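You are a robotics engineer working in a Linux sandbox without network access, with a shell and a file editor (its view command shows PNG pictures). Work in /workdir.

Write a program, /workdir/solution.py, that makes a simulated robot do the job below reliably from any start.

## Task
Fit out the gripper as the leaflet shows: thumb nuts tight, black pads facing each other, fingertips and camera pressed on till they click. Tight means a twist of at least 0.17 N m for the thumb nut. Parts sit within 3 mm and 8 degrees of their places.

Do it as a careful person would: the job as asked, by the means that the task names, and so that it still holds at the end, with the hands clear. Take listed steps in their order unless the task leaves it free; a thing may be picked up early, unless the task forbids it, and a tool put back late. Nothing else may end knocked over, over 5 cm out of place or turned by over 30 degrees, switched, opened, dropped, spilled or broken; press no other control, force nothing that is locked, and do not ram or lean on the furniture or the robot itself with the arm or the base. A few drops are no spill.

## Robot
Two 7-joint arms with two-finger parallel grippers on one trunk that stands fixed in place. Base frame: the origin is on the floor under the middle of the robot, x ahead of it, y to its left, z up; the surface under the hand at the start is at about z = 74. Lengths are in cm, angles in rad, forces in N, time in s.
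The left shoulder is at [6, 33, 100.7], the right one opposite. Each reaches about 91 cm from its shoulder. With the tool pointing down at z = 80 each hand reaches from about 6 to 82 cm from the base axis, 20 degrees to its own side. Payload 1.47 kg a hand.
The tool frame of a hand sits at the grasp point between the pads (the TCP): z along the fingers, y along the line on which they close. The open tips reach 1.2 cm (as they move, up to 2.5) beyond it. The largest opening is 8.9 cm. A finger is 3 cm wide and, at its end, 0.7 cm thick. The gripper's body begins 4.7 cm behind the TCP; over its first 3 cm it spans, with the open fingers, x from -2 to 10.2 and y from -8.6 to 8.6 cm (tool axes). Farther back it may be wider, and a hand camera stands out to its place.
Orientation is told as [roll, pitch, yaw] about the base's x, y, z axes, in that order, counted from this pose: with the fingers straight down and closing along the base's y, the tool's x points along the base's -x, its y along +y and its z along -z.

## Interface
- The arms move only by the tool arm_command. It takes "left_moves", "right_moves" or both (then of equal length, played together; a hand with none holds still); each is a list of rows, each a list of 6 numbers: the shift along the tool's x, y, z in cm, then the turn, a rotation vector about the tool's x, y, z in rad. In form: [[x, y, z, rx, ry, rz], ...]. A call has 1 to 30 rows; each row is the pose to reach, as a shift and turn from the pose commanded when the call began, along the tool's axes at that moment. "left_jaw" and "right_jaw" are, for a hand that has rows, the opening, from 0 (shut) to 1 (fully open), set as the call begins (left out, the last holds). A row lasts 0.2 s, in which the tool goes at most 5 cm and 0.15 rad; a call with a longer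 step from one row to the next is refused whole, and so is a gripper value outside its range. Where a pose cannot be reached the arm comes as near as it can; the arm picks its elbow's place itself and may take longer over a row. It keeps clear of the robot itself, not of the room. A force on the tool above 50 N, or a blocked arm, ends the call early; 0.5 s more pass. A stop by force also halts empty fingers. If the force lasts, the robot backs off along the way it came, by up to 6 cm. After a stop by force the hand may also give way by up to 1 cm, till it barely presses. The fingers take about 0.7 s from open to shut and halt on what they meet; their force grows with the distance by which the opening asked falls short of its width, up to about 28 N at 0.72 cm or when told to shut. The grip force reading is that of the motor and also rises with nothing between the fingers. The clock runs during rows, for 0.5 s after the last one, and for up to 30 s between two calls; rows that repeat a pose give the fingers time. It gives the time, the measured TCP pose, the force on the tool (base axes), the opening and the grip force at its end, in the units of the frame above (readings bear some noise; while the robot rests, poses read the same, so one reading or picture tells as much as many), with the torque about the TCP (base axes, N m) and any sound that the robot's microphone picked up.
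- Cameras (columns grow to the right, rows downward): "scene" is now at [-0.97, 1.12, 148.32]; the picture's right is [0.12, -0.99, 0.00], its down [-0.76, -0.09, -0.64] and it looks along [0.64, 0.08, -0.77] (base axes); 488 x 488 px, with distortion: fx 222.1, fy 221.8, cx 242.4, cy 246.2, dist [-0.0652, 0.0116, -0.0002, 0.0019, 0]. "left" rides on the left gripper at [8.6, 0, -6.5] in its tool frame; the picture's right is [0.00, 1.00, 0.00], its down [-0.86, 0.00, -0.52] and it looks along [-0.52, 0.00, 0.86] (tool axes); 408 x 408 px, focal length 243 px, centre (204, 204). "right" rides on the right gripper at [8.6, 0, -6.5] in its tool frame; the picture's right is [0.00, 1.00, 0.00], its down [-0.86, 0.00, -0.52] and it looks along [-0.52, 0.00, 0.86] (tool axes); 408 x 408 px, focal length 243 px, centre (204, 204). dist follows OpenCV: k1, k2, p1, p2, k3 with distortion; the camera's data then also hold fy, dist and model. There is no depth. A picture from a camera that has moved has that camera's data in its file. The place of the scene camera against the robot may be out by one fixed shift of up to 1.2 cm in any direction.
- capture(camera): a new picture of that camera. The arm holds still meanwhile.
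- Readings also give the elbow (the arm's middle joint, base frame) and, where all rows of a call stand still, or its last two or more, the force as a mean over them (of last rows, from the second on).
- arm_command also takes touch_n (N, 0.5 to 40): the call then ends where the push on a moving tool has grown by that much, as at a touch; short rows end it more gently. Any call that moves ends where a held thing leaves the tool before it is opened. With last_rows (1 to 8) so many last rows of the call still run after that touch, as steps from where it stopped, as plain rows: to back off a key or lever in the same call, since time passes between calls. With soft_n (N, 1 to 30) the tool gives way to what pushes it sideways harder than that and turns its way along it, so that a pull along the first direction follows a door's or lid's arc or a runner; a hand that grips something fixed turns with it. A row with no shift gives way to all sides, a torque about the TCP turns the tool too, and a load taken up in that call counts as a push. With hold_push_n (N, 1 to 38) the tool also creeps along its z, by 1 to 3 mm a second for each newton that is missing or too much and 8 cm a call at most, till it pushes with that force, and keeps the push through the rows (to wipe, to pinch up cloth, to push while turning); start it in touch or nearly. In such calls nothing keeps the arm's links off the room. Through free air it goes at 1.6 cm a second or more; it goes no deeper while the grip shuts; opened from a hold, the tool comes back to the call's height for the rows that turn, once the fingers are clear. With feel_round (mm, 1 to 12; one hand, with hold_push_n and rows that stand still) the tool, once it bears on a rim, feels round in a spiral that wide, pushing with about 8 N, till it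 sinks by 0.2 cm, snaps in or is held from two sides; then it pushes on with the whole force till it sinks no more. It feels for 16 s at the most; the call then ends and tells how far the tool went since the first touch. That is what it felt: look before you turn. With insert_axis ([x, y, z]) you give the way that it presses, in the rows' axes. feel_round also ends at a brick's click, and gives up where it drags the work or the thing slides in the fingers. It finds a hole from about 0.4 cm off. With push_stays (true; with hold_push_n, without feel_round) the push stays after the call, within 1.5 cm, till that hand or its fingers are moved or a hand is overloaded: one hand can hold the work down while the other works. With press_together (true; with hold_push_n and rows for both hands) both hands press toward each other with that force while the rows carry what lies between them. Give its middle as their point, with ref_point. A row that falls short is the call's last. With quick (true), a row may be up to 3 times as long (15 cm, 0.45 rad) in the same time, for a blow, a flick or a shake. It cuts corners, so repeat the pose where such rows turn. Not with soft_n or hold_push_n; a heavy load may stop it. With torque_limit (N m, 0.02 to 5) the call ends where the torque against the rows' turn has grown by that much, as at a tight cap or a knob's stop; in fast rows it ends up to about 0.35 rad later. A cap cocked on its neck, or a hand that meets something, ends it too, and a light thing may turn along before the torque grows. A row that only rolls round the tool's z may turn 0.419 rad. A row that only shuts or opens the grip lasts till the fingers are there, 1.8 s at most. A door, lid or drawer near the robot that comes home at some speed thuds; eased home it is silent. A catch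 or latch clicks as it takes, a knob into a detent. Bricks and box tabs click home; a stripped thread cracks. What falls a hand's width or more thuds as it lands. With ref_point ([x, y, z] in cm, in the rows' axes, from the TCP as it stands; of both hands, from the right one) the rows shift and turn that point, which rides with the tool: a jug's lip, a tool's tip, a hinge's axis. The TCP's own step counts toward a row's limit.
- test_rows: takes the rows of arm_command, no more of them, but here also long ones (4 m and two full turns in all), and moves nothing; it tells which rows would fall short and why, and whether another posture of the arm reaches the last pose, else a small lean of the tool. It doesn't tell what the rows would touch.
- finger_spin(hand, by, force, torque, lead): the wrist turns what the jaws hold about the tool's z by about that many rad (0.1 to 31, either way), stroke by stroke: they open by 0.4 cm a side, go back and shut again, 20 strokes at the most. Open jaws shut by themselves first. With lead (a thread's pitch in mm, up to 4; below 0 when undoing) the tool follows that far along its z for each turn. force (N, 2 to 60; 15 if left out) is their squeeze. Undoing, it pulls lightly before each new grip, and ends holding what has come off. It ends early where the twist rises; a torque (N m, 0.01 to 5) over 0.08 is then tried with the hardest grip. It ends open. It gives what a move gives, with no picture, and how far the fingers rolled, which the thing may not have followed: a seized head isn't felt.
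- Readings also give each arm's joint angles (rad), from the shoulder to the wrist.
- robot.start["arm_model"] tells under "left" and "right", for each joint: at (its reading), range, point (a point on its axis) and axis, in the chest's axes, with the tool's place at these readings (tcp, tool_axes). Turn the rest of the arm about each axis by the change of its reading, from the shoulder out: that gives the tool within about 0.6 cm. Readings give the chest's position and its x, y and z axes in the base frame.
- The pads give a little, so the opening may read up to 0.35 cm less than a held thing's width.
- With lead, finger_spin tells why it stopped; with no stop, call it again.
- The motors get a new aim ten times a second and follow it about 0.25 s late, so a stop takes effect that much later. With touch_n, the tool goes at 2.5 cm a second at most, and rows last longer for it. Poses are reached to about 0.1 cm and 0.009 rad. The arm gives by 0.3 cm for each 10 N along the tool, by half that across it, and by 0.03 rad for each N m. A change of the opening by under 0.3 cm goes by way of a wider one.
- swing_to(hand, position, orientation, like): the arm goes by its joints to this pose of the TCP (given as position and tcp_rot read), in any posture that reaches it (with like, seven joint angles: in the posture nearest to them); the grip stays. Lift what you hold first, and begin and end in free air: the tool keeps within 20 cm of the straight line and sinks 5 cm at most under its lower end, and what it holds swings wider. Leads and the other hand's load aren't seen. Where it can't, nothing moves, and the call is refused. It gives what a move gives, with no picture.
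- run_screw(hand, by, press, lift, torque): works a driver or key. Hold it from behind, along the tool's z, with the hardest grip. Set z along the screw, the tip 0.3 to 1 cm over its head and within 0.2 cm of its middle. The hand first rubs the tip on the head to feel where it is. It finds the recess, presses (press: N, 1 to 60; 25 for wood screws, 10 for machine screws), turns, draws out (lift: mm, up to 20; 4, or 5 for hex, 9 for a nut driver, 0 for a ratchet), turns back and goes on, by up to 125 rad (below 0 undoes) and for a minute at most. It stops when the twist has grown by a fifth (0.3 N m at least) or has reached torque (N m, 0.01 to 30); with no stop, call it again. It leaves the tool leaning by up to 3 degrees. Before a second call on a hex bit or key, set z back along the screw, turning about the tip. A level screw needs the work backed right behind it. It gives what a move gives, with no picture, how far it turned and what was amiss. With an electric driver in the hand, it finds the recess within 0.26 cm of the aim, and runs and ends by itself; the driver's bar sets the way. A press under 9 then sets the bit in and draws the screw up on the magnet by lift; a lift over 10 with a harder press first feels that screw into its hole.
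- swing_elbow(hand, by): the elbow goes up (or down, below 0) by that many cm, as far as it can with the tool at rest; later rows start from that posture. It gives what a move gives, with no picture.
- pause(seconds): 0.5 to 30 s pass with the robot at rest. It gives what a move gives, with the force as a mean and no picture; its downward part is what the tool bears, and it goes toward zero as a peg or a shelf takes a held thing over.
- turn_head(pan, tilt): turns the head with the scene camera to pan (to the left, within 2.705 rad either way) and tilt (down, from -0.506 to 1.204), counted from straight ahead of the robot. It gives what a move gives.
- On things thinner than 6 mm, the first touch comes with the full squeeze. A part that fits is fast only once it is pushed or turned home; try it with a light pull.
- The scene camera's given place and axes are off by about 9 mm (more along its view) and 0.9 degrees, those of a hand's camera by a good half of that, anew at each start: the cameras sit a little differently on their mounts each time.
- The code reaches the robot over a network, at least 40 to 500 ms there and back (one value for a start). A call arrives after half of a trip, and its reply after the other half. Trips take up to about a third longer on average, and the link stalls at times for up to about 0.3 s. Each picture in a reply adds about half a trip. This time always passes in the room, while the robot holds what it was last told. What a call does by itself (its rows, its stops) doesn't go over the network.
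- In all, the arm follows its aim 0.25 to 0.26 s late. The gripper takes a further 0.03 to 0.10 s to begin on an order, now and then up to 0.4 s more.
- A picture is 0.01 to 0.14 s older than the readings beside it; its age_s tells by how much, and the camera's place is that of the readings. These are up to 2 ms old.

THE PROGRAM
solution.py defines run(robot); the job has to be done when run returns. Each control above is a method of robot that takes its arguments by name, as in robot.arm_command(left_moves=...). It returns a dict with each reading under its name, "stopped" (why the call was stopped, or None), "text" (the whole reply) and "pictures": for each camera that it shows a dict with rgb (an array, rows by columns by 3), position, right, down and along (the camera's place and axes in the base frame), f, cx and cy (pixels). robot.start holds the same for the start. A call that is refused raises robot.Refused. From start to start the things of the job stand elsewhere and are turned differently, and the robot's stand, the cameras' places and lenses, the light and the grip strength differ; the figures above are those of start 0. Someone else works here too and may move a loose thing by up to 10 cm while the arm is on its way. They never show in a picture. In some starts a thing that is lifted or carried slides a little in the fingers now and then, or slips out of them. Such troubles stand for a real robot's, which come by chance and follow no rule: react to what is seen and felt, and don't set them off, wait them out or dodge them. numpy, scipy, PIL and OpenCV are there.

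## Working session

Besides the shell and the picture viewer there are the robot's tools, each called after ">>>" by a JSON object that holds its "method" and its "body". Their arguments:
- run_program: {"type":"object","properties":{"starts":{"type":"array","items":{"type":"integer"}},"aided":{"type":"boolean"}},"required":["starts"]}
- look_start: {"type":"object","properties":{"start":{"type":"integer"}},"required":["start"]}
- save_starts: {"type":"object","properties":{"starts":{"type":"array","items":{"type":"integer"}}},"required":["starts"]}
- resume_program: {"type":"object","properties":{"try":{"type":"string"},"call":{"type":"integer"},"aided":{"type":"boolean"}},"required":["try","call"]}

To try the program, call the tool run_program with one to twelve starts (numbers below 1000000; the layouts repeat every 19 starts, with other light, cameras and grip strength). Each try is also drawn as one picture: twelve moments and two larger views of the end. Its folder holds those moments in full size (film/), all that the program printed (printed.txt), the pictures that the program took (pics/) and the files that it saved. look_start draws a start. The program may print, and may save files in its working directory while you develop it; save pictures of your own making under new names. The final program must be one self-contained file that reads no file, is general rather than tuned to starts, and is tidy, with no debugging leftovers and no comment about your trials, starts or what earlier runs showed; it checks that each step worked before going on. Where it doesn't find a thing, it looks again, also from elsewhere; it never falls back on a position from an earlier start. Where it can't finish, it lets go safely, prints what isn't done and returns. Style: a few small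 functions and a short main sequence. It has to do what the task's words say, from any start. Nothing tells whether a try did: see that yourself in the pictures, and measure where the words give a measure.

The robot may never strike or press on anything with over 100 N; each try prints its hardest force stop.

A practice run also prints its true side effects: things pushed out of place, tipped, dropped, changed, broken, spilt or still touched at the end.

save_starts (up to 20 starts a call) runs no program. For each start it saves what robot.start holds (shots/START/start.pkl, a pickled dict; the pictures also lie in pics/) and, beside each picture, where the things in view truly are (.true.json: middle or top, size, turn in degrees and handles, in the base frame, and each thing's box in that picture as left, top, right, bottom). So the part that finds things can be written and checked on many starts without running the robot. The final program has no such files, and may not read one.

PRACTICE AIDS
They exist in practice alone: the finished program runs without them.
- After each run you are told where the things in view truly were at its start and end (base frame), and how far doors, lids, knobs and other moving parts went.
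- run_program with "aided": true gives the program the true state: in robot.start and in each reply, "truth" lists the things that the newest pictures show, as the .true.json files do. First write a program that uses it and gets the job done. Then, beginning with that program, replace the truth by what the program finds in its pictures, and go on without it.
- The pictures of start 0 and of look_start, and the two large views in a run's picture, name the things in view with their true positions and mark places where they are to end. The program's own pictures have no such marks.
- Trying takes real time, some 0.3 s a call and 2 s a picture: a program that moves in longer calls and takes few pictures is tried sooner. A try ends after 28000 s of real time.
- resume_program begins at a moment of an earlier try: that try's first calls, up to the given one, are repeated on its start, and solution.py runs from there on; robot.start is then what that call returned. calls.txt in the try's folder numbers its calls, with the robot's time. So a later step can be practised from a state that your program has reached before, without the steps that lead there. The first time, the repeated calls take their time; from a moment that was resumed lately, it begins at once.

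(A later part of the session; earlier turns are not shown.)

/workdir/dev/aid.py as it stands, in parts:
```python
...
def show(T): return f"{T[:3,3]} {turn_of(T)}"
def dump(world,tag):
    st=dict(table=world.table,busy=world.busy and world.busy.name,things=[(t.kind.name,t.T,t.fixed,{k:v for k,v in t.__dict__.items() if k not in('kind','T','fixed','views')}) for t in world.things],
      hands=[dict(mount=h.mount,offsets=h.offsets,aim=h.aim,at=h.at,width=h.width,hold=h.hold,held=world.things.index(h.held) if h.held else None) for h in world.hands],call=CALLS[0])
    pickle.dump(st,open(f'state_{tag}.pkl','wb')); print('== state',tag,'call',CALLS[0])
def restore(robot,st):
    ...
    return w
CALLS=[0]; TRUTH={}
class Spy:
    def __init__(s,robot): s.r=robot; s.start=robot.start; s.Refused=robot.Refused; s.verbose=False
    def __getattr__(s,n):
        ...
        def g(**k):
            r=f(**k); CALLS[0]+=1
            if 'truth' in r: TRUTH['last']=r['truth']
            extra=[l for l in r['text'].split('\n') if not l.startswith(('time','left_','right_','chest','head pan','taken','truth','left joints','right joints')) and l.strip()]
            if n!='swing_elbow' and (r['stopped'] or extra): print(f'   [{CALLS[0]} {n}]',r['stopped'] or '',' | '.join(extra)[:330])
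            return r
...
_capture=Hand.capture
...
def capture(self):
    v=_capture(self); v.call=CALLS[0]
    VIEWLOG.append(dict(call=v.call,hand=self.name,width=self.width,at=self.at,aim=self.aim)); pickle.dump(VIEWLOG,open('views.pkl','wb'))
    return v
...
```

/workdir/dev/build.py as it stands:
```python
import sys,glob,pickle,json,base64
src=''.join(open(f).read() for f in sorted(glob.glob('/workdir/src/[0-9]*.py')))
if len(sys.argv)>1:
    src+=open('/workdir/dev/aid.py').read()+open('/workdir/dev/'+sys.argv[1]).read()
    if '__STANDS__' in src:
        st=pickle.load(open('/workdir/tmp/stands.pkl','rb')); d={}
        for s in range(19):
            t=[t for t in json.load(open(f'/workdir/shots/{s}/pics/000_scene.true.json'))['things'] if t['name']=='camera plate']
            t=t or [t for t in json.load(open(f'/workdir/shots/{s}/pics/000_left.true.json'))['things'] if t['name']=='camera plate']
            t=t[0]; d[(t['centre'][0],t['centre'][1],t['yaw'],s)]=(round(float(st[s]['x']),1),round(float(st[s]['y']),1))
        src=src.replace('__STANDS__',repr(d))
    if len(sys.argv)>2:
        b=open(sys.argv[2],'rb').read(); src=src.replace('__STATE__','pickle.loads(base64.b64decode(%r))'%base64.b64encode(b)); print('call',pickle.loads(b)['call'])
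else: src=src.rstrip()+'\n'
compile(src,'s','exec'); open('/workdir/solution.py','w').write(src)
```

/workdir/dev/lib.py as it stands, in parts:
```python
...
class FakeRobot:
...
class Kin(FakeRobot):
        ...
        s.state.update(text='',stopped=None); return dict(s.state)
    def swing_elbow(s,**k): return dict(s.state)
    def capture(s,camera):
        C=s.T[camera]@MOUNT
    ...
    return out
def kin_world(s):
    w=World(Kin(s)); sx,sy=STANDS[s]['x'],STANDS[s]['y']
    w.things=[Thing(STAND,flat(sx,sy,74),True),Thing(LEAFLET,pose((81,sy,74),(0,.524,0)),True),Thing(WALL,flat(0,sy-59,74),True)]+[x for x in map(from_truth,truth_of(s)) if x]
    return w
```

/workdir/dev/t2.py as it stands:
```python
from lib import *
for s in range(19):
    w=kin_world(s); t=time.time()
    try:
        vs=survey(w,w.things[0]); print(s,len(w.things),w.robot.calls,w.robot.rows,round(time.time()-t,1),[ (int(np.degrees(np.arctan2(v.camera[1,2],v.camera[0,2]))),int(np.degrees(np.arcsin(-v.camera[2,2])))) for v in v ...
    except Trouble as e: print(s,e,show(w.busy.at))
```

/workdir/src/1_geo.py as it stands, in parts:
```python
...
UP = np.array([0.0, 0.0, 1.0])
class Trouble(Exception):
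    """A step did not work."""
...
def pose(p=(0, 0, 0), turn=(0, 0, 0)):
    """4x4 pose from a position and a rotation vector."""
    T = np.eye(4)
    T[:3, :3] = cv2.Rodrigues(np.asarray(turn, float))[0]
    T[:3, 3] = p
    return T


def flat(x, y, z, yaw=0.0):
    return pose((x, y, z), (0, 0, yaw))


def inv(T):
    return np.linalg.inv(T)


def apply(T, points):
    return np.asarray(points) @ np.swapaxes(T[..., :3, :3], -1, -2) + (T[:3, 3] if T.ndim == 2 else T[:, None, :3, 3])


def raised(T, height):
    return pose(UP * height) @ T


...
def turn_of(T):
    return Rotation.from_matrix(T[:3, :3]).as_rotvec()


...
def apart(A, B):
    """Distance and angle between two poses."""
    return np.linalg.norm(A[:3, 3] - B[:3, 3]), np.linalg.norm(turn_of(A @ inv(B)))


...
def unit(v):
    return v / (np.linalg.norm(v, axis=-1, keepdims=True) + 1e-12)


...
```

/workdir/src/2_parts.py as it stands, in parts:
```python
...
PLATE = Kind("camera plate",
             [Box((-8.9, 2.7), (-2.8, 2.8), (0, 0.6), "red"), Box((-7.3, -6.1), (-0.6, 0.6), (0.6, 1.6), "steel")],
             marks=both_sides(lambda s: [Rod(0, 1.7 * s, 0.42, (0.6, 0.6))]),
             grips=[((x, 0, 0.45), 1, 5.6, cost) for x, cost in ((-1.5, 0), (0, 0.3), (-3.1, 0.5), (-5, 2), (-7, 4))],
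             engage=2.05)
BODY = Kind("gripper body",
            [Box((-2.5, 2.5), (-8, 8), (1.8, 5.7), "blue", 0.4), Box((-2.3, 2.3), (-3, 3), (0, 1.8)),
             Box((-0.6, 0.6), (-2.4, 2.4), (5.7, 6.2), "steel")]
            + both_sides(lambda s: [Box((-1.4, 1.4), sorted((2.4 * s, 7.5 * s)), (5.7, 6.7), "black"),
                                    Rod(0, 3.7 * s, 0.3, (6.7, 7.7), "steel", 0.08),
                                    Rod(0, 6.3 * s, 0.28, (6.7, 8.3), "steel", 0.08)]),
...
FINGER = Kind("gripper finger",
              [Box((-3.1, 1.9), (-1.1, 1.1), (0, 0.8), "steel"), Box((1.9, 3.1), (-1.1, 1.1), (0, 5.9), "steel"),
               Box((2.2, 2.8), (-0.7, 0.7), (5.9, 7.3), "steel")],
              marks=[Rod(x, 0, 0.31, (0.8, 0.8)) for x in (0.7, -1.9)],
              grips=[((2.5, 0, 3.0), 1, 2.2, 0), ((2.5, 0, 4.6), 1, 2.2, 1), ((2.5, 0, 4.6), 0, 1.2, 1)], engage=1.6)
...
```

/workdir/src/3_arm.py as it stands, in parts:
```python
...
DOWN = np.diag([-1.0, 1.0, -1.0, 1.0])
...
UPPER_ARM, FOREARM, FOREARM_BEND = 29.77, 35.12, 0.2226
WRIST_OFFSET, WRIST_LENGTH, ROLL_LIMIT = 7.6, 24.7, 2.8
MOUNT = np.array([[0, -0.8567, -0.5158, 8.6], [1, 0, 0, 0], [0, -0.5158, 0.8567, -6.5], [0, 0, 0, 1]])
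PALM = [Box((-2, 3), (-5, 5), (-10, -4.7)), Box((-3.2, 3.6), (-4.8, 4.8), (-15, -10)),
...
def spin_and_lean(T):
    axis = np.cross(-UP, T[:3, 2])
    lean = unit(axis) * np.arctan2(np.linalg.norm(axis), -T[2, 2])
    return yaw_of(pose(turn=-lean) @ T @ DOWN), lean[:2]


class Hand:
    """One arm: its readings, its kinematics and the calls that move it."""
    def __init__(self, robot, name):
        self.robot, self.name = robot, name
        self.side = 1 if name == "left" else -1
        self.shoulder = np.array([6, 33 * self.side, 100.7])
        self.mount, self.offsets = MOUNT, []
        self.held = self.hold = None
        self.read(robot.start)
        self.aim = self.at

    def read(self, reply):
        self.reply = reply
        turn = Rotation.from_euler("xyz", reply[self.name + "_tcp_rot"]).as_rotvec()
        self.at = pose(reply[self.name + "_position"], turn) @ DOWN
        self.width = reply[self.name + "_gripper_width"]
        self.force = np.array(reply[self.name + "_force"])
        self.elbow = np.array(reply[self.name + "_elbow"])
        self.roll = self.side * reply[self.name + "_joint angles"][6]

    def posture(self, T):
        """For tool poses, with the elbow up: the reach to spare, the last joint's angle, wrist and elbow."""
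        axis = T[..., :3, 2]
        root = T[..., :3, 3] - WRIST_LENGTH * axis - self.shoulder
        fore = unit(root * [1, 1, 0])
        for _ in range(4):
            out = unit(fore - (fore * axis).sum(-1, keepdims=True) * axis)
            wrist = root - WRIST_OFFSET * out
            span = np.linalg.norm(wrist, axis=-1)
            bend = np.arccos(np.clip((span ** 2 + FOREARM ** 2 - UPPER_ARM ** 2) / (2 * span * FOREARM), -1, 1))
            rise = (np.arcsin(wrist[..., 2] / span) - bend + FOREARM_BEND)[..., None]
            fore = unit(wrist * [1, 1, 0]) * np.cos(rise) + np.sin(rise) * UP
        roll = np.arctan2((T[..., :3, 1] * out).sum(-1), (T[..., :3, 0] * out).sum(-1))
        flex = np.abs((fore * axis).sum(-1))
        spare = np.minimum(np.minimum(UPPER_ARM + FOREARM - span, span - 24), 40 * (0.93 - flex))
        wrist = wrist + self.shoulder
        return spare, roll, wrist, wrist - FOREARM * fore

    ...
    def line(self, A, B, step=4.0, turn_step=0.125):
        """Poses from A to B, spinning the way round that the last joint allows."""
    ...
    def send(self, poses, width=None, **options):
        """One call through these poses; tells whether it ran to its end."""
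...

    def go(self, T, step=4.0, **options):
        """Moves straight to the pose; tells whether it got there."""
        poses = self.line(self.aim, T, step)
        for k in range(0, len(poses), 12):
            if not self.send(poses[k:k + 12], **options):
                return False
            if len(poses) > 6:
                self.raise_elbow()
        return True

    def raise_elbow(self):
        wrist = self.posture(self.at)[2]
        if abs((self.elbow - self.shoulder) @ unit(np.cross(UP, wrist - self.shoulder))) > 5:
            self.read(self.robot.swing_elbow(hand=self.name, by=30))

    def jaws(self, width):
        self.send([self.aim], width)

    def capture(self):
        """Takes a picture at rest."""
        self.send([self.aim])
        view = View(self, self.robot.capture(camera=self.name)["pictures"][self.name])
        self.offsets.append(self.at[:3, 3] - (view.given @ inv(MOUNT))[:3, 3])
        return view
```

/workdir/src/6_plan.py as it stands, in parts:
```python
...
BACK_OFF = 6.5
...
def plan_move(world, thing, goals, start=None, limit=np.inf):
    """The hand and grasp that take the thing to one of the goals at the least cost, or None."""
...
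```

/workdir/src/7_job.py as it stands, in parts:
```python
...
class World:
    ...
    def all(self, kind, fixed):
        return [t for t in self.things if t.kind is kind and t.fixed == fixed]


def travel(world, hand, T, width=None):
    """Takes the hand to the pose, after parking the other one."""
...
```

View /workdir/tmp/a.png

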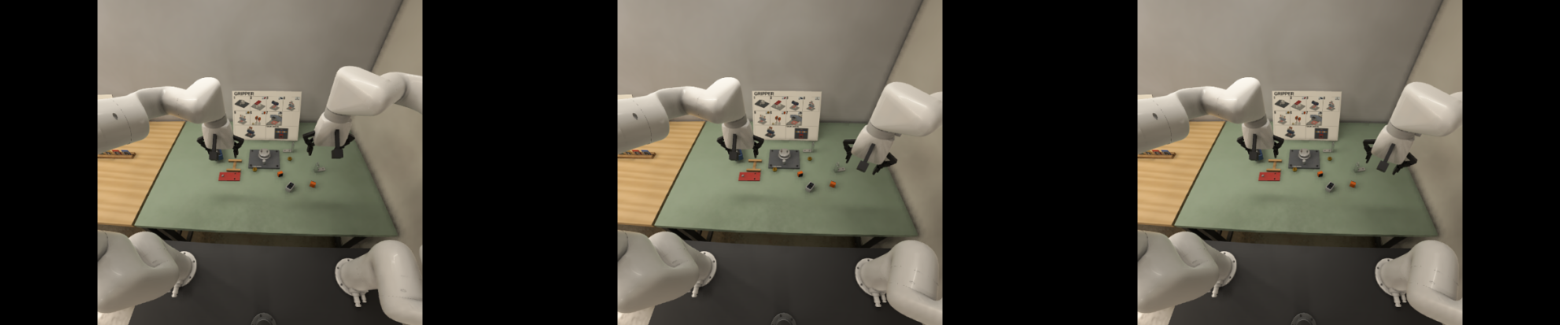

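```bash
cd /workdir/src && python3 - <<'EOF'
s=open('3_arm.py').read()
s=s.replace('''        poses = self.line(self.aim, T, step)
        for k in range(0, len(poses), 12):
            if not self.send(poses[k:k + 12], **options):
                return False
            if len(poses) > 6:
                self.raise_elbow()
        return True
''','''        poses = self.line(self.aim, T, step)
        for k in range(0, len(poses), 8):
            if len(poses) > 3:
                self.raise_elbow()
            if not self.send(poses[k:k + 8], **options):
                return False
        return True
''').replace("wrist - self.shoulder))) > 5:","wrist - self.shoulder))) > 3:")
open('3_arm.py','w').write(s)
s=open('../dev/aid.py').read()
s=s.replace("""            if 'truth' in r: TRUTH""","""            LOG.append((n,k,{a:b for a,b in r.items() if a not in('pictures',)}))
            if n=='capture' or r['stopped']: pickle.dump(LOG,open('log.pkl','wb'))
            if 'truth' in r: TRUTH""").replace("CALLS=[0]; TRUTH={}","CALLS=[0]; TRUTH={}; LOG=[]")
s=s.replace("""print('== state',tag,'call',CALLS[0])""","""print('== state',tag,'call',CALLS[0]); pickle.dump(LOG,open('log.pkl','wb'))""")
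open('../dev/aid.py','w').write(s)
EOF
cd /workdir && python3 dev/build.py e4.py
```

```text
(no output)
```

>>> {"method": "run_program", "body": {"starts": [16,0], "aided": true}}

```text
start 16: the program ran to its end; ended at 96 s after 74 calls; force stops 0; side effects: none; picture: runs/010_start16/film.png
truly, at the start (base frame, cm): camera plate middle [51.1, 20.2, 74.8], turned -178.0 degrees; gripper body middle [68.9, 30.3, 78.1], turned -160.0 degrees; gripper finger middle [71.6, -13.0, 77.6], turned 95.0 degrees; gripper finger middle [57.3, -29.8, 77.6], turned -76.0 degrees; thumb nut middle [56.0, 6.6, 74.7], turned 111.0 degrees; fingertip middle [46.8, -24.1, 75.4], turned 157.0 degrees; thumb nut middle [64.7, -13.5, 74.7], turned -42.0 degrees; fingertip middle [52.9, -7.4, 75.4], turned 24.0 degrees; wrist camera middle [44.7, -12.2, 75.4], turned -38.0 degrees; plate rest middle [58.8, 18.5, 74.7], turned -90.0 degrees
truly, at the end (base frame, cm): camera plate middle [51.1, 20.2, 74.8], turned -178.0 degrees; gripper body middle [68.9, 30.3, 78.1], turned -160.0 degrees; gripper finger middle [71.6, -13.0, 77.6], turned 95.0 degrees; gripper finger middle [57.3, -29.8, 77.6], turned -76.0 degrees; thumb nut middle [56.0, 6.6, 74.7], turned 111.0 degrees; fingertip middle [46.8, -24.1, 75.4], turned 157.0 degrees; thumb nut middle [64.7, -13.5, 74.7], turned -42.0 degrees; fingertip middle [52.9, -7.4, 75.4], turned 24.0 degrees; wrist camera middle [44.7, -12.2, 75.4], turned -38.0 degrees; plate rest middle [58.8, 18.5, 74.7], turned -90.0 degrees
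(51.1, 20.2, -178.0, 16) [51.1, 20.2, 74.8] []
survey 94.44139242172241 0.0 93.3
cal 0.8289538919186912 [66.807  1.501 74.018] [-0.001  0.001  0.   ]
[-0.244  0.31  -0.431] [-0.005 -0.     0.   ] [ 0.055 -0.127  0.015] [0.023 0.025 0.012]
[ 0.078 -0.296 -0.448] [-0.016 -0.003  0.004] [-0.066 -0.016 -0.06 ] [0.007 0.027 0.012]
camera plate 0.84 6] [-0.001  0.002 -0.007] [0.003 0.021 0.106]
gripper body 0.79 3] [-0.     0.     0.005] [-0.007 -0.022  0.008]
gripper finger 0.83 6] [-0.    -0.    -0.009] [ 0.024 -0.067 -0.001]
gripper finger 0.81 8] [-0.     0.    -0.003] [-0.053  0.028  0.017]
thumb nut 0.76  0.007 -0.01 ] [0. 0. 0.] [ 0.021  0.006 -0.011]
fingertip 0.7 .002] [-0.    0.   -0.02] [ 0.035  0.008 -0.002]
thumb nut 0.77 -0.054 -0.007] [0. 0. 0.] [-0.028 -0.054 -0.008]
fingertip 0.66 .011] [-0.    0.    0.02] [-0.08  -0.041 -0.012]
wrist camera 0.78 .001] [0.    0.    0.008] [ 0.042  0.035 -0.002]
plate rest 0.81 05  -0.004] [ 0.  0. -0.] [-0.011  0.04  -0.014]
== state survey call 74

start 0: the program crashed; ended at 3 s after 2 calls; force stops 0; side effects: none; picture: runs/010_start0/film.png
truly, at the start (base frame, cm): camera plate middle [44.9, 27.5, 76.0], turned -177.0 degrees; gripper body middle [72.6, 33.5, 78.1], turned 104.0 degrees; gripper finger middle [82.8, -19.5, 77.6], turned 25.0 degrees; gripper finger middle [71.2, -20.8, 77.6], turned -115.0 degrees; thumb nut middle [47.6, 2.2, 74.7], turned 117.0 degrees; fingertip middle [49.3, -4.3, 75.4], turned -63.0 degrees; thumb nut middle [70.0, -28.9, 74.7], turned 51.0 degrees; fingertip middle [55.8, 3.1, 75.4], turned -21.0 degrees; wrist camera middle [56.1, -3.3, 75.4], turned -29.0 degrees; plate rest middle [49.1, 23.3, 74.7], turned -100.0 degrees
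truly, at the end (base frame, cm): camera plate middle [44.9, 27.5, 76.0], turned -177.0 degrees; gripper body middle [72.6, 33.5, 78.1], turned 104.0 degrees; gripper finger middle [82.8, -19.5, 77.6], turned 25.0 degrees; gripper finger middle [71.2, -20.8, 77.6], turned -115.0 degrees; thumb nut middle [47.6, 2.2, 74.7], turned 117.0 degrees; fingertip middle [49.3, -4.3, 75.4], turned -63.0 degrees; thumb nut middle [70.0, -28.9, 74.7], turned 51.0 degrees; fingertip middle [55.8, 3.1, 75.4], turned -21.0 degrees; wrist camera middle [56.1, -3.3, 75.4], turned -29.0 degrees; plate rest middle [49.1, 23.3, 74.7], turned -100.0 degrees
(44.9, 27.5, -177.0, 0) [44.9, 27.5, 76.0] []
   [2 arm_command] stopped in row 3 (right hand): the arm was blocked (forearm on something outside); the commanded pose is now the measured one the right forearm leant on something, up to 22 N | stops so far: 1 | stopped in row 3 (right hand): the arm was blocked (forearm on something outside); the commanded pose is now the measured one
Traceback (most recent call last):
  File "solution.py", line 786, in run
    t=_time.time(); views=survey(w,stand); print('survey',_time.time()-t,robot.start['time'],w.busy.reply['time'])
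                          ~~~~~~^^^^^^^^^
  File "solution.py", line 719, in survey
    park(world, world.hands[1])
    ~~~~^^^^^^^^^^^^^^^^^^^^^^^
  File "solution.py", line 694, in park
    travel(world, hand, tool_pose((34, 31 * hand.side, 102), np.pi + np.clip(hand.roll, -2.2, 2.2)))
    ~~~~~~^^^^^^^^^^^^^^^^^^^^^^^^^^^^^^^^^^^^^^^^^^^^^^^^^^^^^^^^^^^^^^^^^^^^^^^^^^^^^^^^^^^^^^^^^^
  File "solution.py", line 689, in travel
    raise Trouble(f"the {hand.name} hand was stopped on its way")
<run_path>.Trouble: the right hand was stopped on its way
```

```bash
cd /workdir/dev && cat > t3.py <<'EOF'
from lib import *
def fk(m,q):
    T=np.eye(4); pts=[];ax=[]
    for p,a,q0,qq in zip(m['point'],m['axis'],m['at'],q):
        pts.append(apply(T,p)); ax.append(T[:3,:3]@unit(np.array(a))); T=T@pose(p,unit(np.array(a))*(qq-q0))@pose(-np.array(p))
    E=pose(m['tcp'],turn_of(np.array(m['tool_axes']).T)); return T@E,np.array(pts),np.array(ax)
for run,s in (('010_start0',0),('010_start16',16)):
    log=pickle.load(open(f'/workdir/runs/{run}/log.pkl','rb')); st=FakeRobot(s).start; prev=st
    print(run,st['right_joint angles'],st['right_elbow'],st['right_position'])
    for n,k,r in log:
        if n=='capture': continue
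        h='left' if 'left_moves' in k or k.get('hand')=='left' else 'right'
        line=''
        if n=='arm_command':
            if len(k[h+'_moves'])==1: prev=r; continue
            m=st['arm_model'][h]; q=np.array(prev[h+'_joint angles']); T0=fk(m,q)[0]
            for row in k[h+'_moves']:
                G=T0@pose(row[:3],row[3:])
                for it in range(4):
                    T,P,A=fk(m,q); J=np.r_[np.cross(A,T[:3,3]-P).T,A.T]; e=np.r_[G[:3,3]-T[:3,3],turn_of(G@inv(T))]
                    q=q+np.linalg.pinv(J)@e*(0.5 if it<2 else 1)
            line=f"minnorm elbow {fk(m,q)[1][3]+[0,0,100.7]}"
        if h=='right': print(n[:5],len(k.get(h+'_moves',[])),np.round(r[h+'_joint angles'],2),'el',np.round(r[h+'_elbow'],1),'tcp',np.round(r[h+'_position']),line)
        prev=r
EOF
python3 t3.py
```

```text
010_start0 [0.864, -0.288, -0.401, 2.08, -0.115, 1.328, -2.635] [5.13, -37.21, 130.34] [42.94, -17.24, 104.76]
swing 0 [ 0.86 -0.29 -0.4   2.08 -0.12  1.33 -2.64] el [  5.1 -37.2 130.3] tcp [ 43. -17. 105.] 
arm_c 8 [ 0.84 -0.33 -0.39  2.13 -0.13  1.33 -2.55] el [  4.2 -38.  129.9] tcp [ 42. -18. 104.] minnorm elbow [ -7.176 -42.266 125.727]
010_start16 [1.405, -0.559, -0.822, 2.119, -0.403, 1.436, -2.419] [7.88, -46.07, 127.47] [41.67, -20.16, 105.25]
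swing 0 [ 0.65 -0.35 -0.25  2.14 -0.09  1.35 -2.71] el [  2.6 -37.4 130. ] tcp [ 42. -20. 105.] 
arm_c 8 [ 0.34 -0.71 -0.2   2.48 -0.13  1.36 -1.98] el [ -7.9 -39.1 126. ] tcp [ 34. -31. 102.] minnorm elbow [ -7.936 -39.037 126.305]
swing 0 [ 0.34 -0.71 -0.2   2.48 -0.14  1.36 -1.98] el [ -8.  -39.3 126.3] tcp [ 34. -31. 102.] 
arm_c 6 [ 0.6  -0.3  -0.25  2.3  -0.09  1.15 -2.48] el [  3.2 -36.5 130.4] tcp [ 42. -21.  98.] minnorm elbow [  3.311 -36.362 130.157]
arm_c 6 [ 0.41  0.42 -0.35  1.46  0.14  1.29 -2.82] el [ 21.6 -28.2 125.2] tcp [ 64. -25.  99.] minnorm elbow [ 21.775 -27.824 125.411]
arm_c 8 [ 0.76  0.77 -0.27  1.09  0.19  1.31 -1.85] el [ 24.2 -17.3 118.4] tcp [61.  4. 92.] minnorm elbow [ 24.198 -17.479 118.426]
arm_c 8 [ 1.    0.32 -0.35  2.   -0.28  0.54 -2.24] el [ 15.1 -22.4 127.1] tcp [54.  1. 89.] minnorm elbow [ 15.169 -22.44  126.981]
arm_c 8 [ 1.06  0.39 -0.47  1.89 -0.02  0.65 -1.49] el [ 15.5 -20.8 126.2] tcp [56.  0. 90.] minnorm elbow [ 15.595 -20.832 126.119]
swing 0 [ 1.06  0.39 -0.47  1.89 -0.02  0.65 -1.49] el [ 15.5 -20.8 126.2] tcp [56.  0. 90.] 
arm_c 8 [ 1.12  0.49 -0.61  1.74  0.2   0.8  -0.7 ] el [ 16.5 -18.4 124.6] tcp [58. -1. 90.] minnorm elbow [ 16.424 -18.685 124.631]
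swing 0 [ 0.95  0.44 -0.42  1.75  0.06  0.79 -0.61] el [ 17.6 -20.4 125. ] tcp [58. -1. 90.] 
arm_c 8 [ 0.97  0.55 -0.53  1.58  0.24  0.96  0.24] el [ 18.8 -18.5 123.4] tcp [60. -1. 91.] minnorm elbow [ 18.844 -18.382 123.23 ]
swing 0 [ 0.8   0.51 -0.31  1.58  0.09  0.95  0.32] el [ 20.1 -20.9 124. ] tcp [60. -1. 91.] 
arm_c 8 [ 0.83  0.63 -0.45  1.38  0.25  1.13  1.19] el [ 22.  -19.3 121.8] tcp [62. -2. 91.] minnorm elbow [ 21.944 -18.804 121.449]
swing 0 [ 0.62  0.6  -0.15  1.39  0.06  1.11  1.3 ] el [ 23.2 -21.7 121.8] tcp [62. -2. 91.] 
arm_c 6 [ 0.64  0.7  -0.26  1.2   0.18  1.26  1.96] el [ 25.  -20.6 119.8] tcp [64. -3. 92.] minnorm elbow [ 25.009 -20.365 119.812]
arm_c 3 [ 0.6   0.75 -0.22  1.12  0.15  1.29  1.71] el [ 26.3 -20.5 119. ] tcp [65. -3. 92.] minnorm elbow [ 26.202 -20.572 118.691]
arm_c 8 [ 0.55  0.54 -0.04  1.41  0.02  1.19  0.82] el [ 22.9 -22.9 123. ] tcp [60. -3. 93.] minnorm elbow [ 22.637 -23.021 123.281]
arm_c 8 [ 0.46  0.37  0.13  1.65 -0.05  1.13 -0.07] el [ 19.4 -25.6 126.3] tcp [54. -2. 94.] minnorm elbow [ 19.552 -25.438 126.105]
arm_c 8 [ 0.38  0.22  0.28  1.83 -0.07  1.1  -0.99] el [ 16.  -27.4 128.1] tcp [49. -2. 95.] minnorm elbow [ 16.039 -27.448 128.171]
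arm_c 8 [ 0.34  0.08  0.38  1.98 -0.03  1.09 -1.93] el [ 12.4 -28.7 129.6] tcp [43. -1. 96.] minnorm elbow [ 12.172 -28.78  129.516]
arm_c 6 [ 0.35 -0.03  0.41  2.08  0.01  1.09 -2.65] el [  9.  -29.7 130. ] tcp [39. -1. 97.] minnorm elbow [  9.063 -29.646 130.121]
```

```bash
cd /workdir/src && python3 - <<'EOF'
s=open('3_arm.py').read()
a=s.index("    def raise_elbow(self):"); b=s.index("    def jaws(self, width):")
s=s[:a]+'''    def links(self, joints):
        """For these joint angles: the tool's Jacobian, and how far the elbow stands left of the arm's plane."""
        model, T, points, axes = self.robot.start["arm_model"][self.name], np.eye(4), [], []
        for point, axis, turn in zip(np.array(model["point"]), np.array(model["axis"]), joints - model["at"]):
            points.append(apply(T, point))
            axes.append(T[:3, :3] @ axis)
            T = T @ pose(point, axis * turn) @ pose(-point)
        J = np.c_[np.cross(axes, apply(T, model["tcp"]) - np.array(points)), axes].T
        return J, (points[3] - points[0]) @ unit(np.cross(UP, points[5] - points[0]))

    def tuck_elbow(self):
        """The elbow wanders as the tool turns; this brings it back up, and in from the wall on the right."""
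        joints, wanted = self.joints, 0.0 if self.side > 0 else 5.0
        if abs(self.links(joints)[1] - wanted) < (4 if self.side > 0 else 2):
            return
        for _ in range(150):
            J, aside = self.links(joints)
            step = 0.01 * np.linalg.svd(J)[2][-1]
            after = joints + step * np.sign((self.links(joints + step)[1] - aside) * (wanted - aside))
            if abs(aside - wanted) < 0.3 or abs(after[6]) > max(2.98, abs(joints[6])):
                break
            joints = after
        if np.abs(joints - self.joints).max() > 0.05:
            angles = Rotation.from_matrix((self.aim @ DOWN)[:3, :3]).as_euler("xyz")
            self.read(self.robot.swing_to(hand=self.name, position=self.aim[:3, 3].tolist(),
                                          orientation=angles.tolist(), like=joints.tolist()))

'''+s[b:]
s=s.replace("self.raise_elbow()","self.tuck_elbow()")
s=s.replace('''        self.elbow = np.array(reply[self.name + "_elbow"])
        self.roll = self.side * reply[self.name + "_joint angles"][6]
''','''        self.joints = np.array(reply[self.name + "_joint angles"])
        self.roll = self.side * self.joints[6]
''')
s=s.replace("self.robot, self.name = robot, name","self.robot, self.name, self.model = robot, name, robot.start[\"arm_model\"][name]").replace('model, T, points, axes = self.robot.start["arm_model"][self.name], np.eye(4), [], []','model, T, points, axes = self.model, np.eye(4), [], []')
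s=s.replace("return spare, roll, wrist, wrist - FOREARM * fore","return spare, roll, wrist, wrist - FOREARM * fore + 6.5 * unit(np.cross(fore, UP))")
s=s.replace("the last joint's angle, wrist and elbow.","the last joint's angle, the forearm's ends.")
open('3_arm.py','w').write(s)
s=open('7_job.py').read()
s=s.replace("(34, 31 * hand.side, 102)","(35, 33 * hand.side, 102)")
open('7_job.py','w').write(s)
s=open('../dev/lib.py').read()
s=s.replace("    def swing_elbow(s,**k): return dict(s.state)\n","")
s=s.replace("def kin_world(s):\n","def kin_world(s):\n    Hand.tuck_elbow=lambda s:None\n").replace("sy-59","sy-60")
open('../dev/lib.py','w').write(s)
s=open('../dev/aid.py').read()
s=s.replace("    def __init__(s,robot): s.r=robot; s.start=robot.start;","    def __init__(s,robot,st=None):\n        s.r=robot; s.start=dict(robot.start)\n        if st: s.start.setdefault('arm_model',st['arm_model'])\n       ")
s=s.replace("st=dict(table=world.table,","st=dict(arm_model={h.name:h.model for h in world.hands},table=world.table,")
open('../dev/aid.py','w').write(s)
EOF
cd /workdir; sed -i 's/sy-59/sy-60/' dev/e4.py; (cd dev; python3 t2.py | cut -c1-40 | paste - - - -); python3 dev/build.py e4.py
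```

```text
0 13 57 296 4.8 [(14, 58), (-29, 58), (5	1 13 58 298 3.5 [(14, 58), (-29, 58), (5	2 13 49 248 1.3 [(14, 58), (29, 58), (29	3 13 43 210 1.4 [(14, 58), (29, 58), (44
4 13 59 313 6.2 [(14, 58), (-29, 58), (5	5 13 58 301 4.8 [(14, 58), (-29, 58), (5	6 13 43 208 1.4 [(14, 58), (29, 58), (44	7 13 58 301 3.6 [(14, 58), (-29, 58), (5
8 13 47 239 1.2 [(15, 58), (15, 58), (30	9 13 47 245 1.4 [(14, 58), (14, 58), (45	10 13 47 248 1.4 [(14, 58), (14, 58), (4	11 13 55 288 2.1 [(14, 58), (-29, 58), (
12 12 43 209 1.3 [(14, 58), (29, 58), (4	13 the right hand has no free way [ 41.7	14 13 48 245 1.3 [(14, 58), (29, 58), (4	15 13 58 299 3.9 [(14, 58), (-29, 58), (
16 13 47 247 1.4 [(14, 58), (14, 58), (4	17 13 59 304 5.3 [(14, 58), (-29, 58), (	18 13 47 248 1.6 [(14, 58), (14, 58), (4	
```

>>> {"method": "run_program", "body": {"starts": [0], "aided": true}}

```text
start 0: the program ran to its end; ended at 154 s after 81 calls; force stops 0; side effects: none; picture: runs/011_start0/film.png
truly, at the start (base frame, cm): camera plate middle [44.9, 27.5, 76.0], turned -177.0 degrees; gripper body middle [72.6, 33.5, 78.1], turned 104.0 degrees; gripper finger middle [82.8, -19.5, 77.6], turned 25.0 degrees; gripper finger middle [71.2, -20.8, 77.6], turned -115.0 degrees; thumb nut middle [47.6, 2.2, 74.7], turned 117.0 degrees; fingertip middle [49.3, -4.3, 75.4], turned -63.0 degrees; thumb nut middle [70.0, -28.9, 74.7], turned 51.0 degrees; fingertip middle [55.8, 3.1, 75.4], turned -21.0 degrees; wrist camera middle [56.1, -3.3, 75.4], turned -29.0 degrees; plate rest middle [49.1, 23.3, 74.7], turned -100.0 degrees
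truly, at the end (base frame, cm): camera plate middle [44.9, 27.5, 76.0], turned -177.0 degrees; gripper body middle [72.6, 33.5, 78.1], turned 104.0 degrees; gripper finger middle [82.8, -19.5, 77.6], turned 25.0 degrees; gripper finger middle [71.2, -20.8, 77.6], turned -115.0 degrees; thumb nut middle [47.6, 2.2, 74.7], turned 117.0 degrees; fingertip middle [49.3, -4.3, 75.4], turned -63.0 degrees; thumb nut middle [70.0, -28.9, 74.7], turned 51.0 degrees; fingertip middle [55.8, 3.1, 75.4], turned -21.0 degrees; wrist camera middle [56.1, -3.3, 75.4], turned -29.0 degrees; plate rest middle [49.1, 23.3, 74.7], turned -100.0 degrees
(44.9, 27.5, -177.0, 0) [44.9, 27.5, 76.0] []
survey 137.96655011177063 0.0 149.9
cal 0.855869620575503 [66.787 11.475 74.049] [-0.001  0.002  0.001]
[-0.103 -0.338 -0.01 ] [ 0.011 -0.    -0.001] [-0.007  0.15   0.017] [0.014 0.022 0.016]
[ 0.213  0.038 -0.378] [-0.008 -0.01  -0.004] [ 0.114  0.023 -0.06 ] [0.018 0.019 0.016]
camera plate 0.53 2] [-0.062 -0.198 -0.015] [0.134 0.024 0.025]
gripper body 0.69 079 -0.001] [ 0.  0. -0.] [-0.052  0.058 -0.027]
gripper finger 0.75 1] [-0.    -0.     0.001] [0.031 0.023 0.012]
gripper finger 0.7 5] [-0.     0.     0.001] [-0.055 -0.004  0.015]
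thumb nut 0.75 044  0.011] [-0.  0.  0.] [-0.007 -0.042  0.009]
fingertip 0.63 3] [ 0.    -0.     0.014] [-0.106 -0.001  0.004]
thumb nut 0.76 025 -0.   ] [-0. -0. -0.] [-0.039 -0.025  0.   ]
fingertip 0.7 1] [ 0.    -0.    -0.017] [-0.039 -0.073 -0.011]
wrist camera 0.76 5] [ 0.    -0.     0.008] [-0.036 -0.108  0.04 ]
plate rest 0.79 4] [ 0.    -0.    -0.001] [-0.085  0.019  0.009]
== state survey call 81
```

```bash
cd /workdir/dev && cat > t4.py <<'EOF'
from lib import *
log=pickle.load(open(sys.argv[1]+'/log.pkl','rb')); H={n:Hand(FakeRobot(int(sys.argv[1].split('start')[1])%19),n) for n in('left','right')}; t0=0; lo=0
for n,k,r in log:
    if n=='capture': continue
    h='left' if 'left_moves' in k or k.get('hand')=='left' else 'right'
    a=H[h].at; H[h].read(r); dt=r['time']-t0; t0=r['time']
    if h=='right' or n=='swing_to':
        if n=='swing_to' or len(k[h+'_moves'])>1: print(h[0],n[:5],round(dt,1),np.round(r[h+'_joint angles'],2),'el',np.round(r[h+'_elbow'],1),'aside %.1f'%H[h].links(H[h].joints)[1], ('moved %.2f %.3f'%apart(a,H[h].at), np.abs(np.array(k['like'])-H[h].joints).max().round(2)) if n=='swing_to' else '')
EOF
python3 t4.py /workdir/runs/011_start0 | cut -c1-150 | head -48
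```

```text
r arm_c 2.5 [ 0.86 -0.28 -0.39  1.9  -0.1   1.5  -2.64] el [  5.3 -36.9 129.9] aside -3.3 
r swing 2.4 [-0.18 -0.29  0.48  1.9   0.13  1.5  -2.86] el [  2.6 -29.9 130.2] aside 4.2 ('moved 0.12 0.002', np.float64(0.05))
r arm_c 2.6 [-0.42 -0.52  0.24  1.79  0.13  1.86 -2.37] el [ -2.9 -27.9 128.7] aside 5.8 
r arm_c 2.0 [-0.38 -0.69  0.29  2.46  0.19  1.36 -2.4 ] el [ -7.2 -26.2 126.6] aside 7.7 
l swing 2.2 [ 0.55 -0.16 -0.07  2.05 -0.01  1.25 -2.66] el [  6.7  33.2 130.5] aside 0.3 ('moved 0.05 0.004', np.float64(0.01))
r swing 3.2 [-0.21 -0.67  0.16  2.46  0.1   1.34 -2.31] el [ -8.  -28.9 126.8] aside 4.2 ('moved 0.09 0.003', np.float64(0.05))
r arm_c 1.9 [-0.21 -0.51  0.12  1.8   0.07  1.85 -2.29] el [ -3.5 -30.3 129.1] aside 2.9 
r swing 1.3 [-0.26 -0.51  0.15  1.79  0.08  1.85 -2.31] el [ -3.  -29.4 128.8] aside 3.6 ('moved 0.15 0.002', np.float64(0.09))
r arm_c 2.9 [-0.04 -0.26  0.4   1.84  0.1   1.54 -2.53] el [  3.  -30.9 130. ] aside 3.2 
r arm_c 2.5 [-0.05 -0.26  0.46  2.24  0.13  1.14 -2.54] el [  3.  -30.9 130. ] aside 3.5 
r arm_c 3.1 [-0.06  0.47  0.38  1.41 -0.17  1.3  -2.55] el [ 23.6 -32.  124.8] aside -2.8 
r swing 3.1 [ 0.63  0.49 -0.54  1.4   0.25  1.32 -2.81] el [ 22.2 -24.5 124.3] aside 4.1 ('moved 0.06 0.008', np.float64(0.07))
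r arm_c 2.6 [ 1.    0.76 -0.46  1.18  0.18  1.14 -2.27] el [ 20.7 -14.3 118.3] aside 3.9 
r arm_c 3.5 [ 1.11  0.51 -0.43  1.76  0.03  0.56 -2.66] el [ 16.2 -17.7 124.1] aside 4.1 
r arm_c 3.4 [ 1.23  0.62 -0.62  1.63  0.21  0.65 -1.8 ] el [ 15.7 -14.5 122.2] aside 6.3 
r arm_c 2.5 [ 1.31  0.76 -0.79  1.48  0.4   0.77 -0.94] el [ 15.5 -11.8 119.5] aside 8.2 
r swing 1.6 [ 1.13  0.67 -0.53  1.48  0.13  0.73 -0.78] el [ 17.5 -14.5 120.7] aside 5.4 ('moved 0.12 0.004', np.float64(0.01))
r arm_c 2.7 [ 1.18  0.8  -0.69  1.32  0.29  0.84  0.09] el [ 18.1 -12.4 118.1] aside 6.6 
r arm_c 1.7 [ 1.2   0.89 -0.79  1.21  0.41  0.92  0.52] el [ 18.4 -11.1 116.4] aside 7.1 
r swing 2.2 [ 1.1   0.82 -0.6   1.22  0.21  0.89  0.62] el [ 19.4 -12.6 117.6] aside 5.4 ('moved 0.07 0.007', np.float64(0.01))
r arm_c 2.6 [ 0.96  0.84 -0.6   1.14  0.5   1.08  1.28] el [ 22.6 -14.4 117. ] aside 5.0 
r arm_c 2.1 [ 0.81  0.91 -0.59  1.    0.67  1.29  1.83] el [ 25.9 -16.5 115.3] aside 4.3 
r arm_c 3.5 [ 0.91  0.71 -0.51  1.28  0.5   1.18  0.91] el [ 21.9 -17.  120. ] aside 4.5 
r arm_c 2.5 [ 0.94  0.54 -0.39  1.46  0.33  1.12  0.05] el [ 19.  -18.6 123.3] aside 3.3 
r arm_c 2.7 [ 0.9   0.4  -0.21  1.6   0.16  1.09 -0.78] el [ 17.  -20.9 125.8] aside 1.6 
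r swing 1.5 [ 1.15  0.45 -0.53  1.59  0.31  1.13 -0.87] el [ 15.3 -18.8 125. ] aside 4.2 ('moved 0.06 0.007', np.float64(0.06))
r arm_c 2.6 [ 1.1   0.32 -0.34  1.7   0.15  1.12 -1.7 ] el [ 13.6 -21.6 126.8] aside 2.2 
r swing 1.5 [ 1.3   0.35 -0.57  1.69  0.24  1.14 -1.75] el [ 12.7 -20.1 126.6] aside 3.9 ('moved 0.10 0.007', np.float64(0.11))
r arm_c 2.5 [ 1.29  0.25 -0.43  1.76  0.12  1.16 -2.59] el [ 11.1 -22.3 127.6] aside 2.3 
```

```bash
cd /workdir/src && python3 - <<'EOF'
s=open('3_arm.py').read()
a=s.index("    def go(self, T"); b=s.index("    def jaws(self, width):")
s=s[:a]+'''    def go(self, T, step=4.0, **options):
        """Moves straight to the pose; tells whether it got there."""
        poses = self.line(self.aim, T, step)
        while poses:
            if self.steady_rows(poses) < min(len(poses), 6):
                self.tuck_elbow()
            n = max(3, self.steady_rows(poses))
            if not self.send(poses[:n], **options):
                return False
            poses = poses[n:]
        return True

    def links(self, joints):
        """For these joint angles: the tool's Jacobian, and how far the elbow is from its place, sideways."""
        T, points, axes = np.eye(4), [], []
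        for point, axis, turn in zip(self.model["point"], self.model["axis"], joints - self.model["at"]):
            points.append(apply(T, point))
            axes.append(T[:3, :3] @ axis)
            T = T @ pose(point, np.multiply(axis, turn)) @ inv(pose(point))
        J = np.c_[np.cross(axes, apply(T, self.model["tcp"]) - np.array(points)), axes].T
        return J, (points[3] - points[0]) @ unit(np.cross(UP, points[5] - points[0])) - ELBOW_IN[self.name]

    def steady_rows(self, poses):
        """Through how many of these poses the arm can go before its elbow has wandered too far."""
        joints, last = self.joints, self.aim
        for n, T in enumerate(poses[:25]):
            twist = np.r_[T[:3, 3] - last[:3, 3], turn_of(T @ inv(last))]
            joints, last = joints + np.linalg.pinv(self.links(joints)[0]) @ twist, T
            if abs(self.links(joints)[1]) > 4.5 and len(poses) > 2:
                return n
        return n + 1

    def tuck_elbow(self):
        """Swings the elbow back to its place, a little at a time so that the tool stays where it is."""
        for _ in range(4):
            joints = self.joints
            for _ in range(25):
                J, astray = self.links(joints)
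                step = 0.02 * np.linalg.svd(J)[2][-1]
                after = joints - step * np.sign((self.links(joints + step)[1] - astray) * astray)
                if abs(astray) < 0.3 or abs(after[6]) > max(2.98, abs(joints[6])):
                    break
                joints = after
            if np.linalg.norm(joints - self.joints) < 0.19:
                return
            angles = Rotation.from_matrix((self.aim @ DOWN)[:3, :3]).as_euler("xyz")
            self.read(self.robot.swing_to(hand=self.name, position=self.aim[:3, 3].tolist(),
                                          orientation=angles.tolist(), like=joints.tolist()))

'''+s[b:]
s=s.replace("MOUNT = np","ELBOW_IN = {\"left\": 0.0, \"right\": 5.5}  # the right elbow is kept in from the wall\nMOUNT = np",1)
open('3_arm.py','w').write(s)
s=open('../dev/lib.py').read()
s=s.replace("Hand.tuck_elbow=lambda s:None","Hand.tuck_elbow=lambda s:None; Hand.steady_rows=lambda s,p:min(25,len(p))")
open('../dev/lib.py','w').write(s)
s=open('7_job.py').read()
s+='''ON_TABLE = (0.6, 0.6, 0.03, 0.003, 0.003, 0.15)
ANYHOW = (0.5, 0.5, 0.5, 0.1, 0.1, 0.1)
IN_HAND = (0.3, 0.06, 0.3, 0.02, 0.1, 0.02)


def pick(world, thing, plan):
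    hand = plan.hand
    thing.T = plan.start
    travel(world, hand, thing.T @ plan.grasp @ pose((0, 0, -BACK_OFF)), plan.opening)
    fit(thing, [hand.capture()], ON_TABLE, world.things)
    if not hand.go(thing.T @ plan.grasp, 2.0, touch_n=6):
        raise Trouble("touched")
    hand.jaws(max(0, plan.width - 1.2))
    hand.held, hand.hold = thing, inv(thing.T) @ hand.at
    print("   width", hand.width, plan.width, hand.force, hand.reply[hand.name + "_finger_force"])
    hand.go(raised(hand.aim, 3.2), 1.5)


def see_hold(world, hand):
    """Looks how the held thing sits in the fingers."""
    thing, view = hand.held, hand.capture()
    thing.T = view.tool @ inv(hand.hold)
    score = fit(thing, [view], IN_HAND, world.things, view.tool[:3, :3])
    hand.hold = inv(thing.T) @ view.tool
    return view


def hover(world, hand, goal):
    thing = hand.held
    above = raised(goal, thing.kind.engage + 0.6)
    travel(world, hand, raised(above, 0.8) @ hand.hold)
    for _ in range(2):
        view = see_hold(world, hand)
        print("   hover err", show(inv(above) @ thing.T))
        hand.go(above @ inv(thing.T) @ hand.aim)


'''
open('7_job.py','w').write(s)
s=open('../dev/aid.py').read()
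s+='''_fit=fit; FITS=[]
def fit(thing,views,spread,others=(),*a,**k):
    T0=thing.T; q=_fit(thing,views,spread,others,*a,**k)
    FITS.append(dict(kind=thing.kind.name,T0=T0,T=thing.T,q=q,spread=spread,views=[(v.call,v.hand.name,v.camera,v.tool,v.width) for v in views],others=[(t.kind.name,t.T) for t in others if t is not thing]))
    if LOUD[0]: print(f'   fit#{len(FITS)-1} {thing.kind.name} q={q:.2f} d={thing.T[:3,3]-T0[:3,3]} {turn_of(thing.T@inv(T0))}'); pickle.dump(FITS,open('fits.pkl','wb'))
    return q
LOUD=[True]
def describe(p): return f"cost {p.cost:.1f} {p.hand.name} w{p.width} o{p.opening:.1f} G{p.grasp[:3,3]} pick {np.degrees(spin_and_lean(p.start@p.grasp)[0]):.0f}/{np.degrees(np.linalg.norm(spin_and_lean(p.start@p.grasp)[1])):.0f} place {np.degrees(spin_and_lean(p.goal@p.grasp)[0]):.0f}/{np.degrees(np.linalg.norm(spin_and_lean(p.goal@p.grasp)[1])):.0f}" if p else 'NO PLAN'
'''
s=s.replace("v=_capture(self); v.call=CALLS[0]","v=_capture(self); v.call=CALLS[0]; v.width=self.width")
s=s.replace("def describe(p)","def describe(p)")
open('../dev/aid.py','w').write(s)
EOF
cd ../dev; cat > e5.py <<'EOF'
ST=__STATE__
def status(h,goal,tag):
    P=h.at@inv(h.hold); print(f'   {tag}: part-goal',P[:3,3]-goal[:3,3],turn_of(P@inv(goal)),'F',h.force,'Tq',h.reply[h.name+'_torque'],'w',h.width,'t',h.reply['time'])
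def put(w,thing,goals,force=10):
    t=_time.time(); plan=plan_move(w,thing,goals); print(thing.kind.name,describe(plan),round(_time.time()-t,1))
    pick(w,thing,plan); h=plan.hand; goal=plan.goal
    hover(w,h,goal); h.send([h.aim]); dump(w,'hover_'+thing.kind.name[-4:]+str(CALLS[0]))
    h.go(raised(goal,-.3)@inv(h.at@inv(h.hold))@h.aim if False else raised(h.aim,-thing.kind.engage-.9),0.4,touch_n=4); status(h,goal,'down')
    axis=(h.aim[:3,:3].T@-UP).tolist()
    if (h.at@inv(h.hold))[2,3]-goal[2,3]>.25:
        h.send([h.aim]*2,hold_push_n=force,feel_round=3,insert_axis=axis); status(h,goal,'felt')
    else:
        h.go(raised(h.aim,-.6),0.2,touch_n=force); status(h,goal,'press')
    see_hold(w,h); print('   seen',show(inv(goal)@thing.T))
    h.jaws(plan.opening); h.held=None; thing.fixed=True
    h.go(h.aim@pose((0,0,-BACK_OFF)),2)
    fit(thing,[h.capture()],ANYHOW,w.things); print('   after',show(inv(goal)@thing.T))
    h.send([h.aim]); dump(w,'done_'+thing.kind.name[-4:]+str(CALLS[0]))
def run(robot):
    robot=Spy(robot,ST); w=restore(robot,ST); S=w.things[0].T
    plate=w.all(PLATE,False)[0]; put(w,plate,[S@flat(0,0,4)])
    body=w.all(BODY,False)[0]; put(w,body,S@flat(0,0,4.6)@BODY.twins)
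    for s in (1,-1):
        B=body.T if body.T[0,0]>0 else body.T@flat(0,0,0,np.pi)
        put(w,w.all(FINGER,False)[0],[B@flat(0,4.4*s,6.7,-s*np.pi/2)])
EOF
cd ..; python3 dev/build.py e5.py runs/010_start16/state_survey.pkl; python3 - <<'EOF'
import pickle
p='/workdir/runs/010_start16/state_survey.pkl'; st=pickle.load(open(p,'rb')); st['arm_model']=pickle.load(open('/workdir/shots/16/start.pkl','rb'))['arm_model']; pickle.dump(st,open(p,'wb'))
EOF
python3 dev/build.py e5.py runs/010_start16/state_survey.pkl; tail -2 runs/010_start16/calls.txt
```

```text
call 74
call 74
73 93.4 s capture
74 95.7 s arm_command
```

>>> {"method": "resume_program", "body": {"try": "010_start16", "call": 74, "aided": true}}

```text
start 16: the program crashed; ended at 148 s after 40 calls; force stops 0; side effects: none; picture: runs/012_start16/film.png
truly, at the start (base frame, cm): camera plate middle [51.1, 20.2, 74.8], turned -178.0 degrees; gripper body middle [68.9, 30.3, 78.1], turned -160.0 degrees; gripper finger middle [71.6, -13.0, 77.6], turned 95.0 degrees; gripper finger middle [57.3, -29.8, 77.6], turned -76.0 degrees; thumb nut middle [56.0, 6.6, 74.7], turned 111.0 degrees; fingertip middle [46.8, -24.1, 75.4], turned 157.0 degrees; thumb nut middle [64.7, -13.5, 74.7], turned -42.0 degrees; fingertip middle [52.9, -7.4, 75.4], turned 24.0 degrees; wrist camera middle [44.7, -12.2, 75.4], turned -38.0 degrees; plate rest middle [58.8, 18.5, 74.7], turned -90.0 degrees
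truly, at the end (base frame, cm): camera plate middle [63.8, 1.5, 78.8], turned -90.0 degrees; gripper body middle [68.9, 30.3, 78.1], turned -160.0 degrees; gripper finger middle [71.6, -13.0, 77.6], turned 95.0 degrees; thumb nut middle [56.0, 6.6, 74.7], turned 111.0 degrees; thumb nut middle [64.7, -13.5, 74.7], turned -42.0 degrees; fingertip middle [52.9, -7.4, 75.4], turned 24.0 degrees; wrist camera middle [44.7, -12.2, 75.4], turned -38.0 degrees; plate rest middle [58.8, 18.5, 74.7], turned -90.0 degrees; gripper leaflet middle [90.7, 1.0, 87.3], turned -90.0 degrees
camera plate cost 11.5 right w5.6 o7.4 G[-7.356  0.     2.464] pick 92/10 place 180/10 1.7
   fit#0 camera plate q=0.76 d=[ 0.009 -0.027  0.008] [-0.001 -0.    -0.   ]
   width 5.58 5.6 [-1.1  0.5  0.9] 27.3
   fit#1 camera plate q=0.76 d=[-0.037 -0.051  0.036] [ 0.002 -0.005  0.005]
   hover err [-0.115  0.034  0.862] [-0.    -0.002  0.001]
   fit#2 camera plate q=0.76 d=[ 0.002 -0.     0.001] [ 0.  0. -0.]
   hover err [ 0.055 -0.074  0.024] [-0.    -0.002  0.   ]
== state hover_late105 call 105
   [106 arm_command] stopped in row 8 (right hand): the force on the tool changed by as much as was asked; the commanded pose now lies on the row's line, as far along as the tool got stopped in row 8 (right hand): the force on the tool changed by as much as was asked; the commanded pose now lies on the row's line, as far along as the tool got
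   down: part-goal [ 0.026 -0.031  0.084] [ 0.003 -0.003  0.003] F [0.2 0.  0.5] Tq [0.02, 0.01, 0.01] w 5.58 t 141.6
   [107 arm_command] stopped in row 3 (right hand): the force on the tool changed by as much as was asked; the commanded pose now lies on the row's line, as far along as the tool got stopped in row 3 (right hand): the force on the tool changed by as much as was asked; the commanded pose now lies on the row's line, as far along as the tool got
   press: part-goal [0.066 0.019 0.084] [ 0.003 -0.003  0.003] F [-1.   0.7  1.3] Tq [0.03, -0.05, -0.03] w 5.58 t 143.1
   fit#3 camera plate q=0.84 d=[ 0.002 -0.018  0.024] [ 0.001 -0.002 -0.002]
   seen [0.112 0.018 0.104] [ 0.003 -0.005  0.001]
   fit#4 camera plate q=0.74 d=[ 0.082 -0.005  0.001] [-0.007  0.003  0.001]
   after [0.194 0.013 0.104] [-0.004 -0.002  0.001]
== state done_late114 call 114
gripper body NO PLAN 8.2
Traceback (most recent call last):
  File "solution.py", line 882, in run
    body=w.all(BODY,False)[0]; put(w,body,S@flat(0,0,4.6)@BODY.twins)
                               ~~~^^^^^^^^^^^^^^^^^^^^^^^^^^^^^^^^^^^
  File "solution.py", line 866, in put
    pick(w,thing,plan); h=plan.hand; goal=plan.goal
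    ~~~~^^^^^^^^^^^^^^
  File "solution.py", line 773, in pick
    hand = plan.hand
           ^^^^^^^^^
AttributeError: 'NoneType' object has no attribute 'hand'
```

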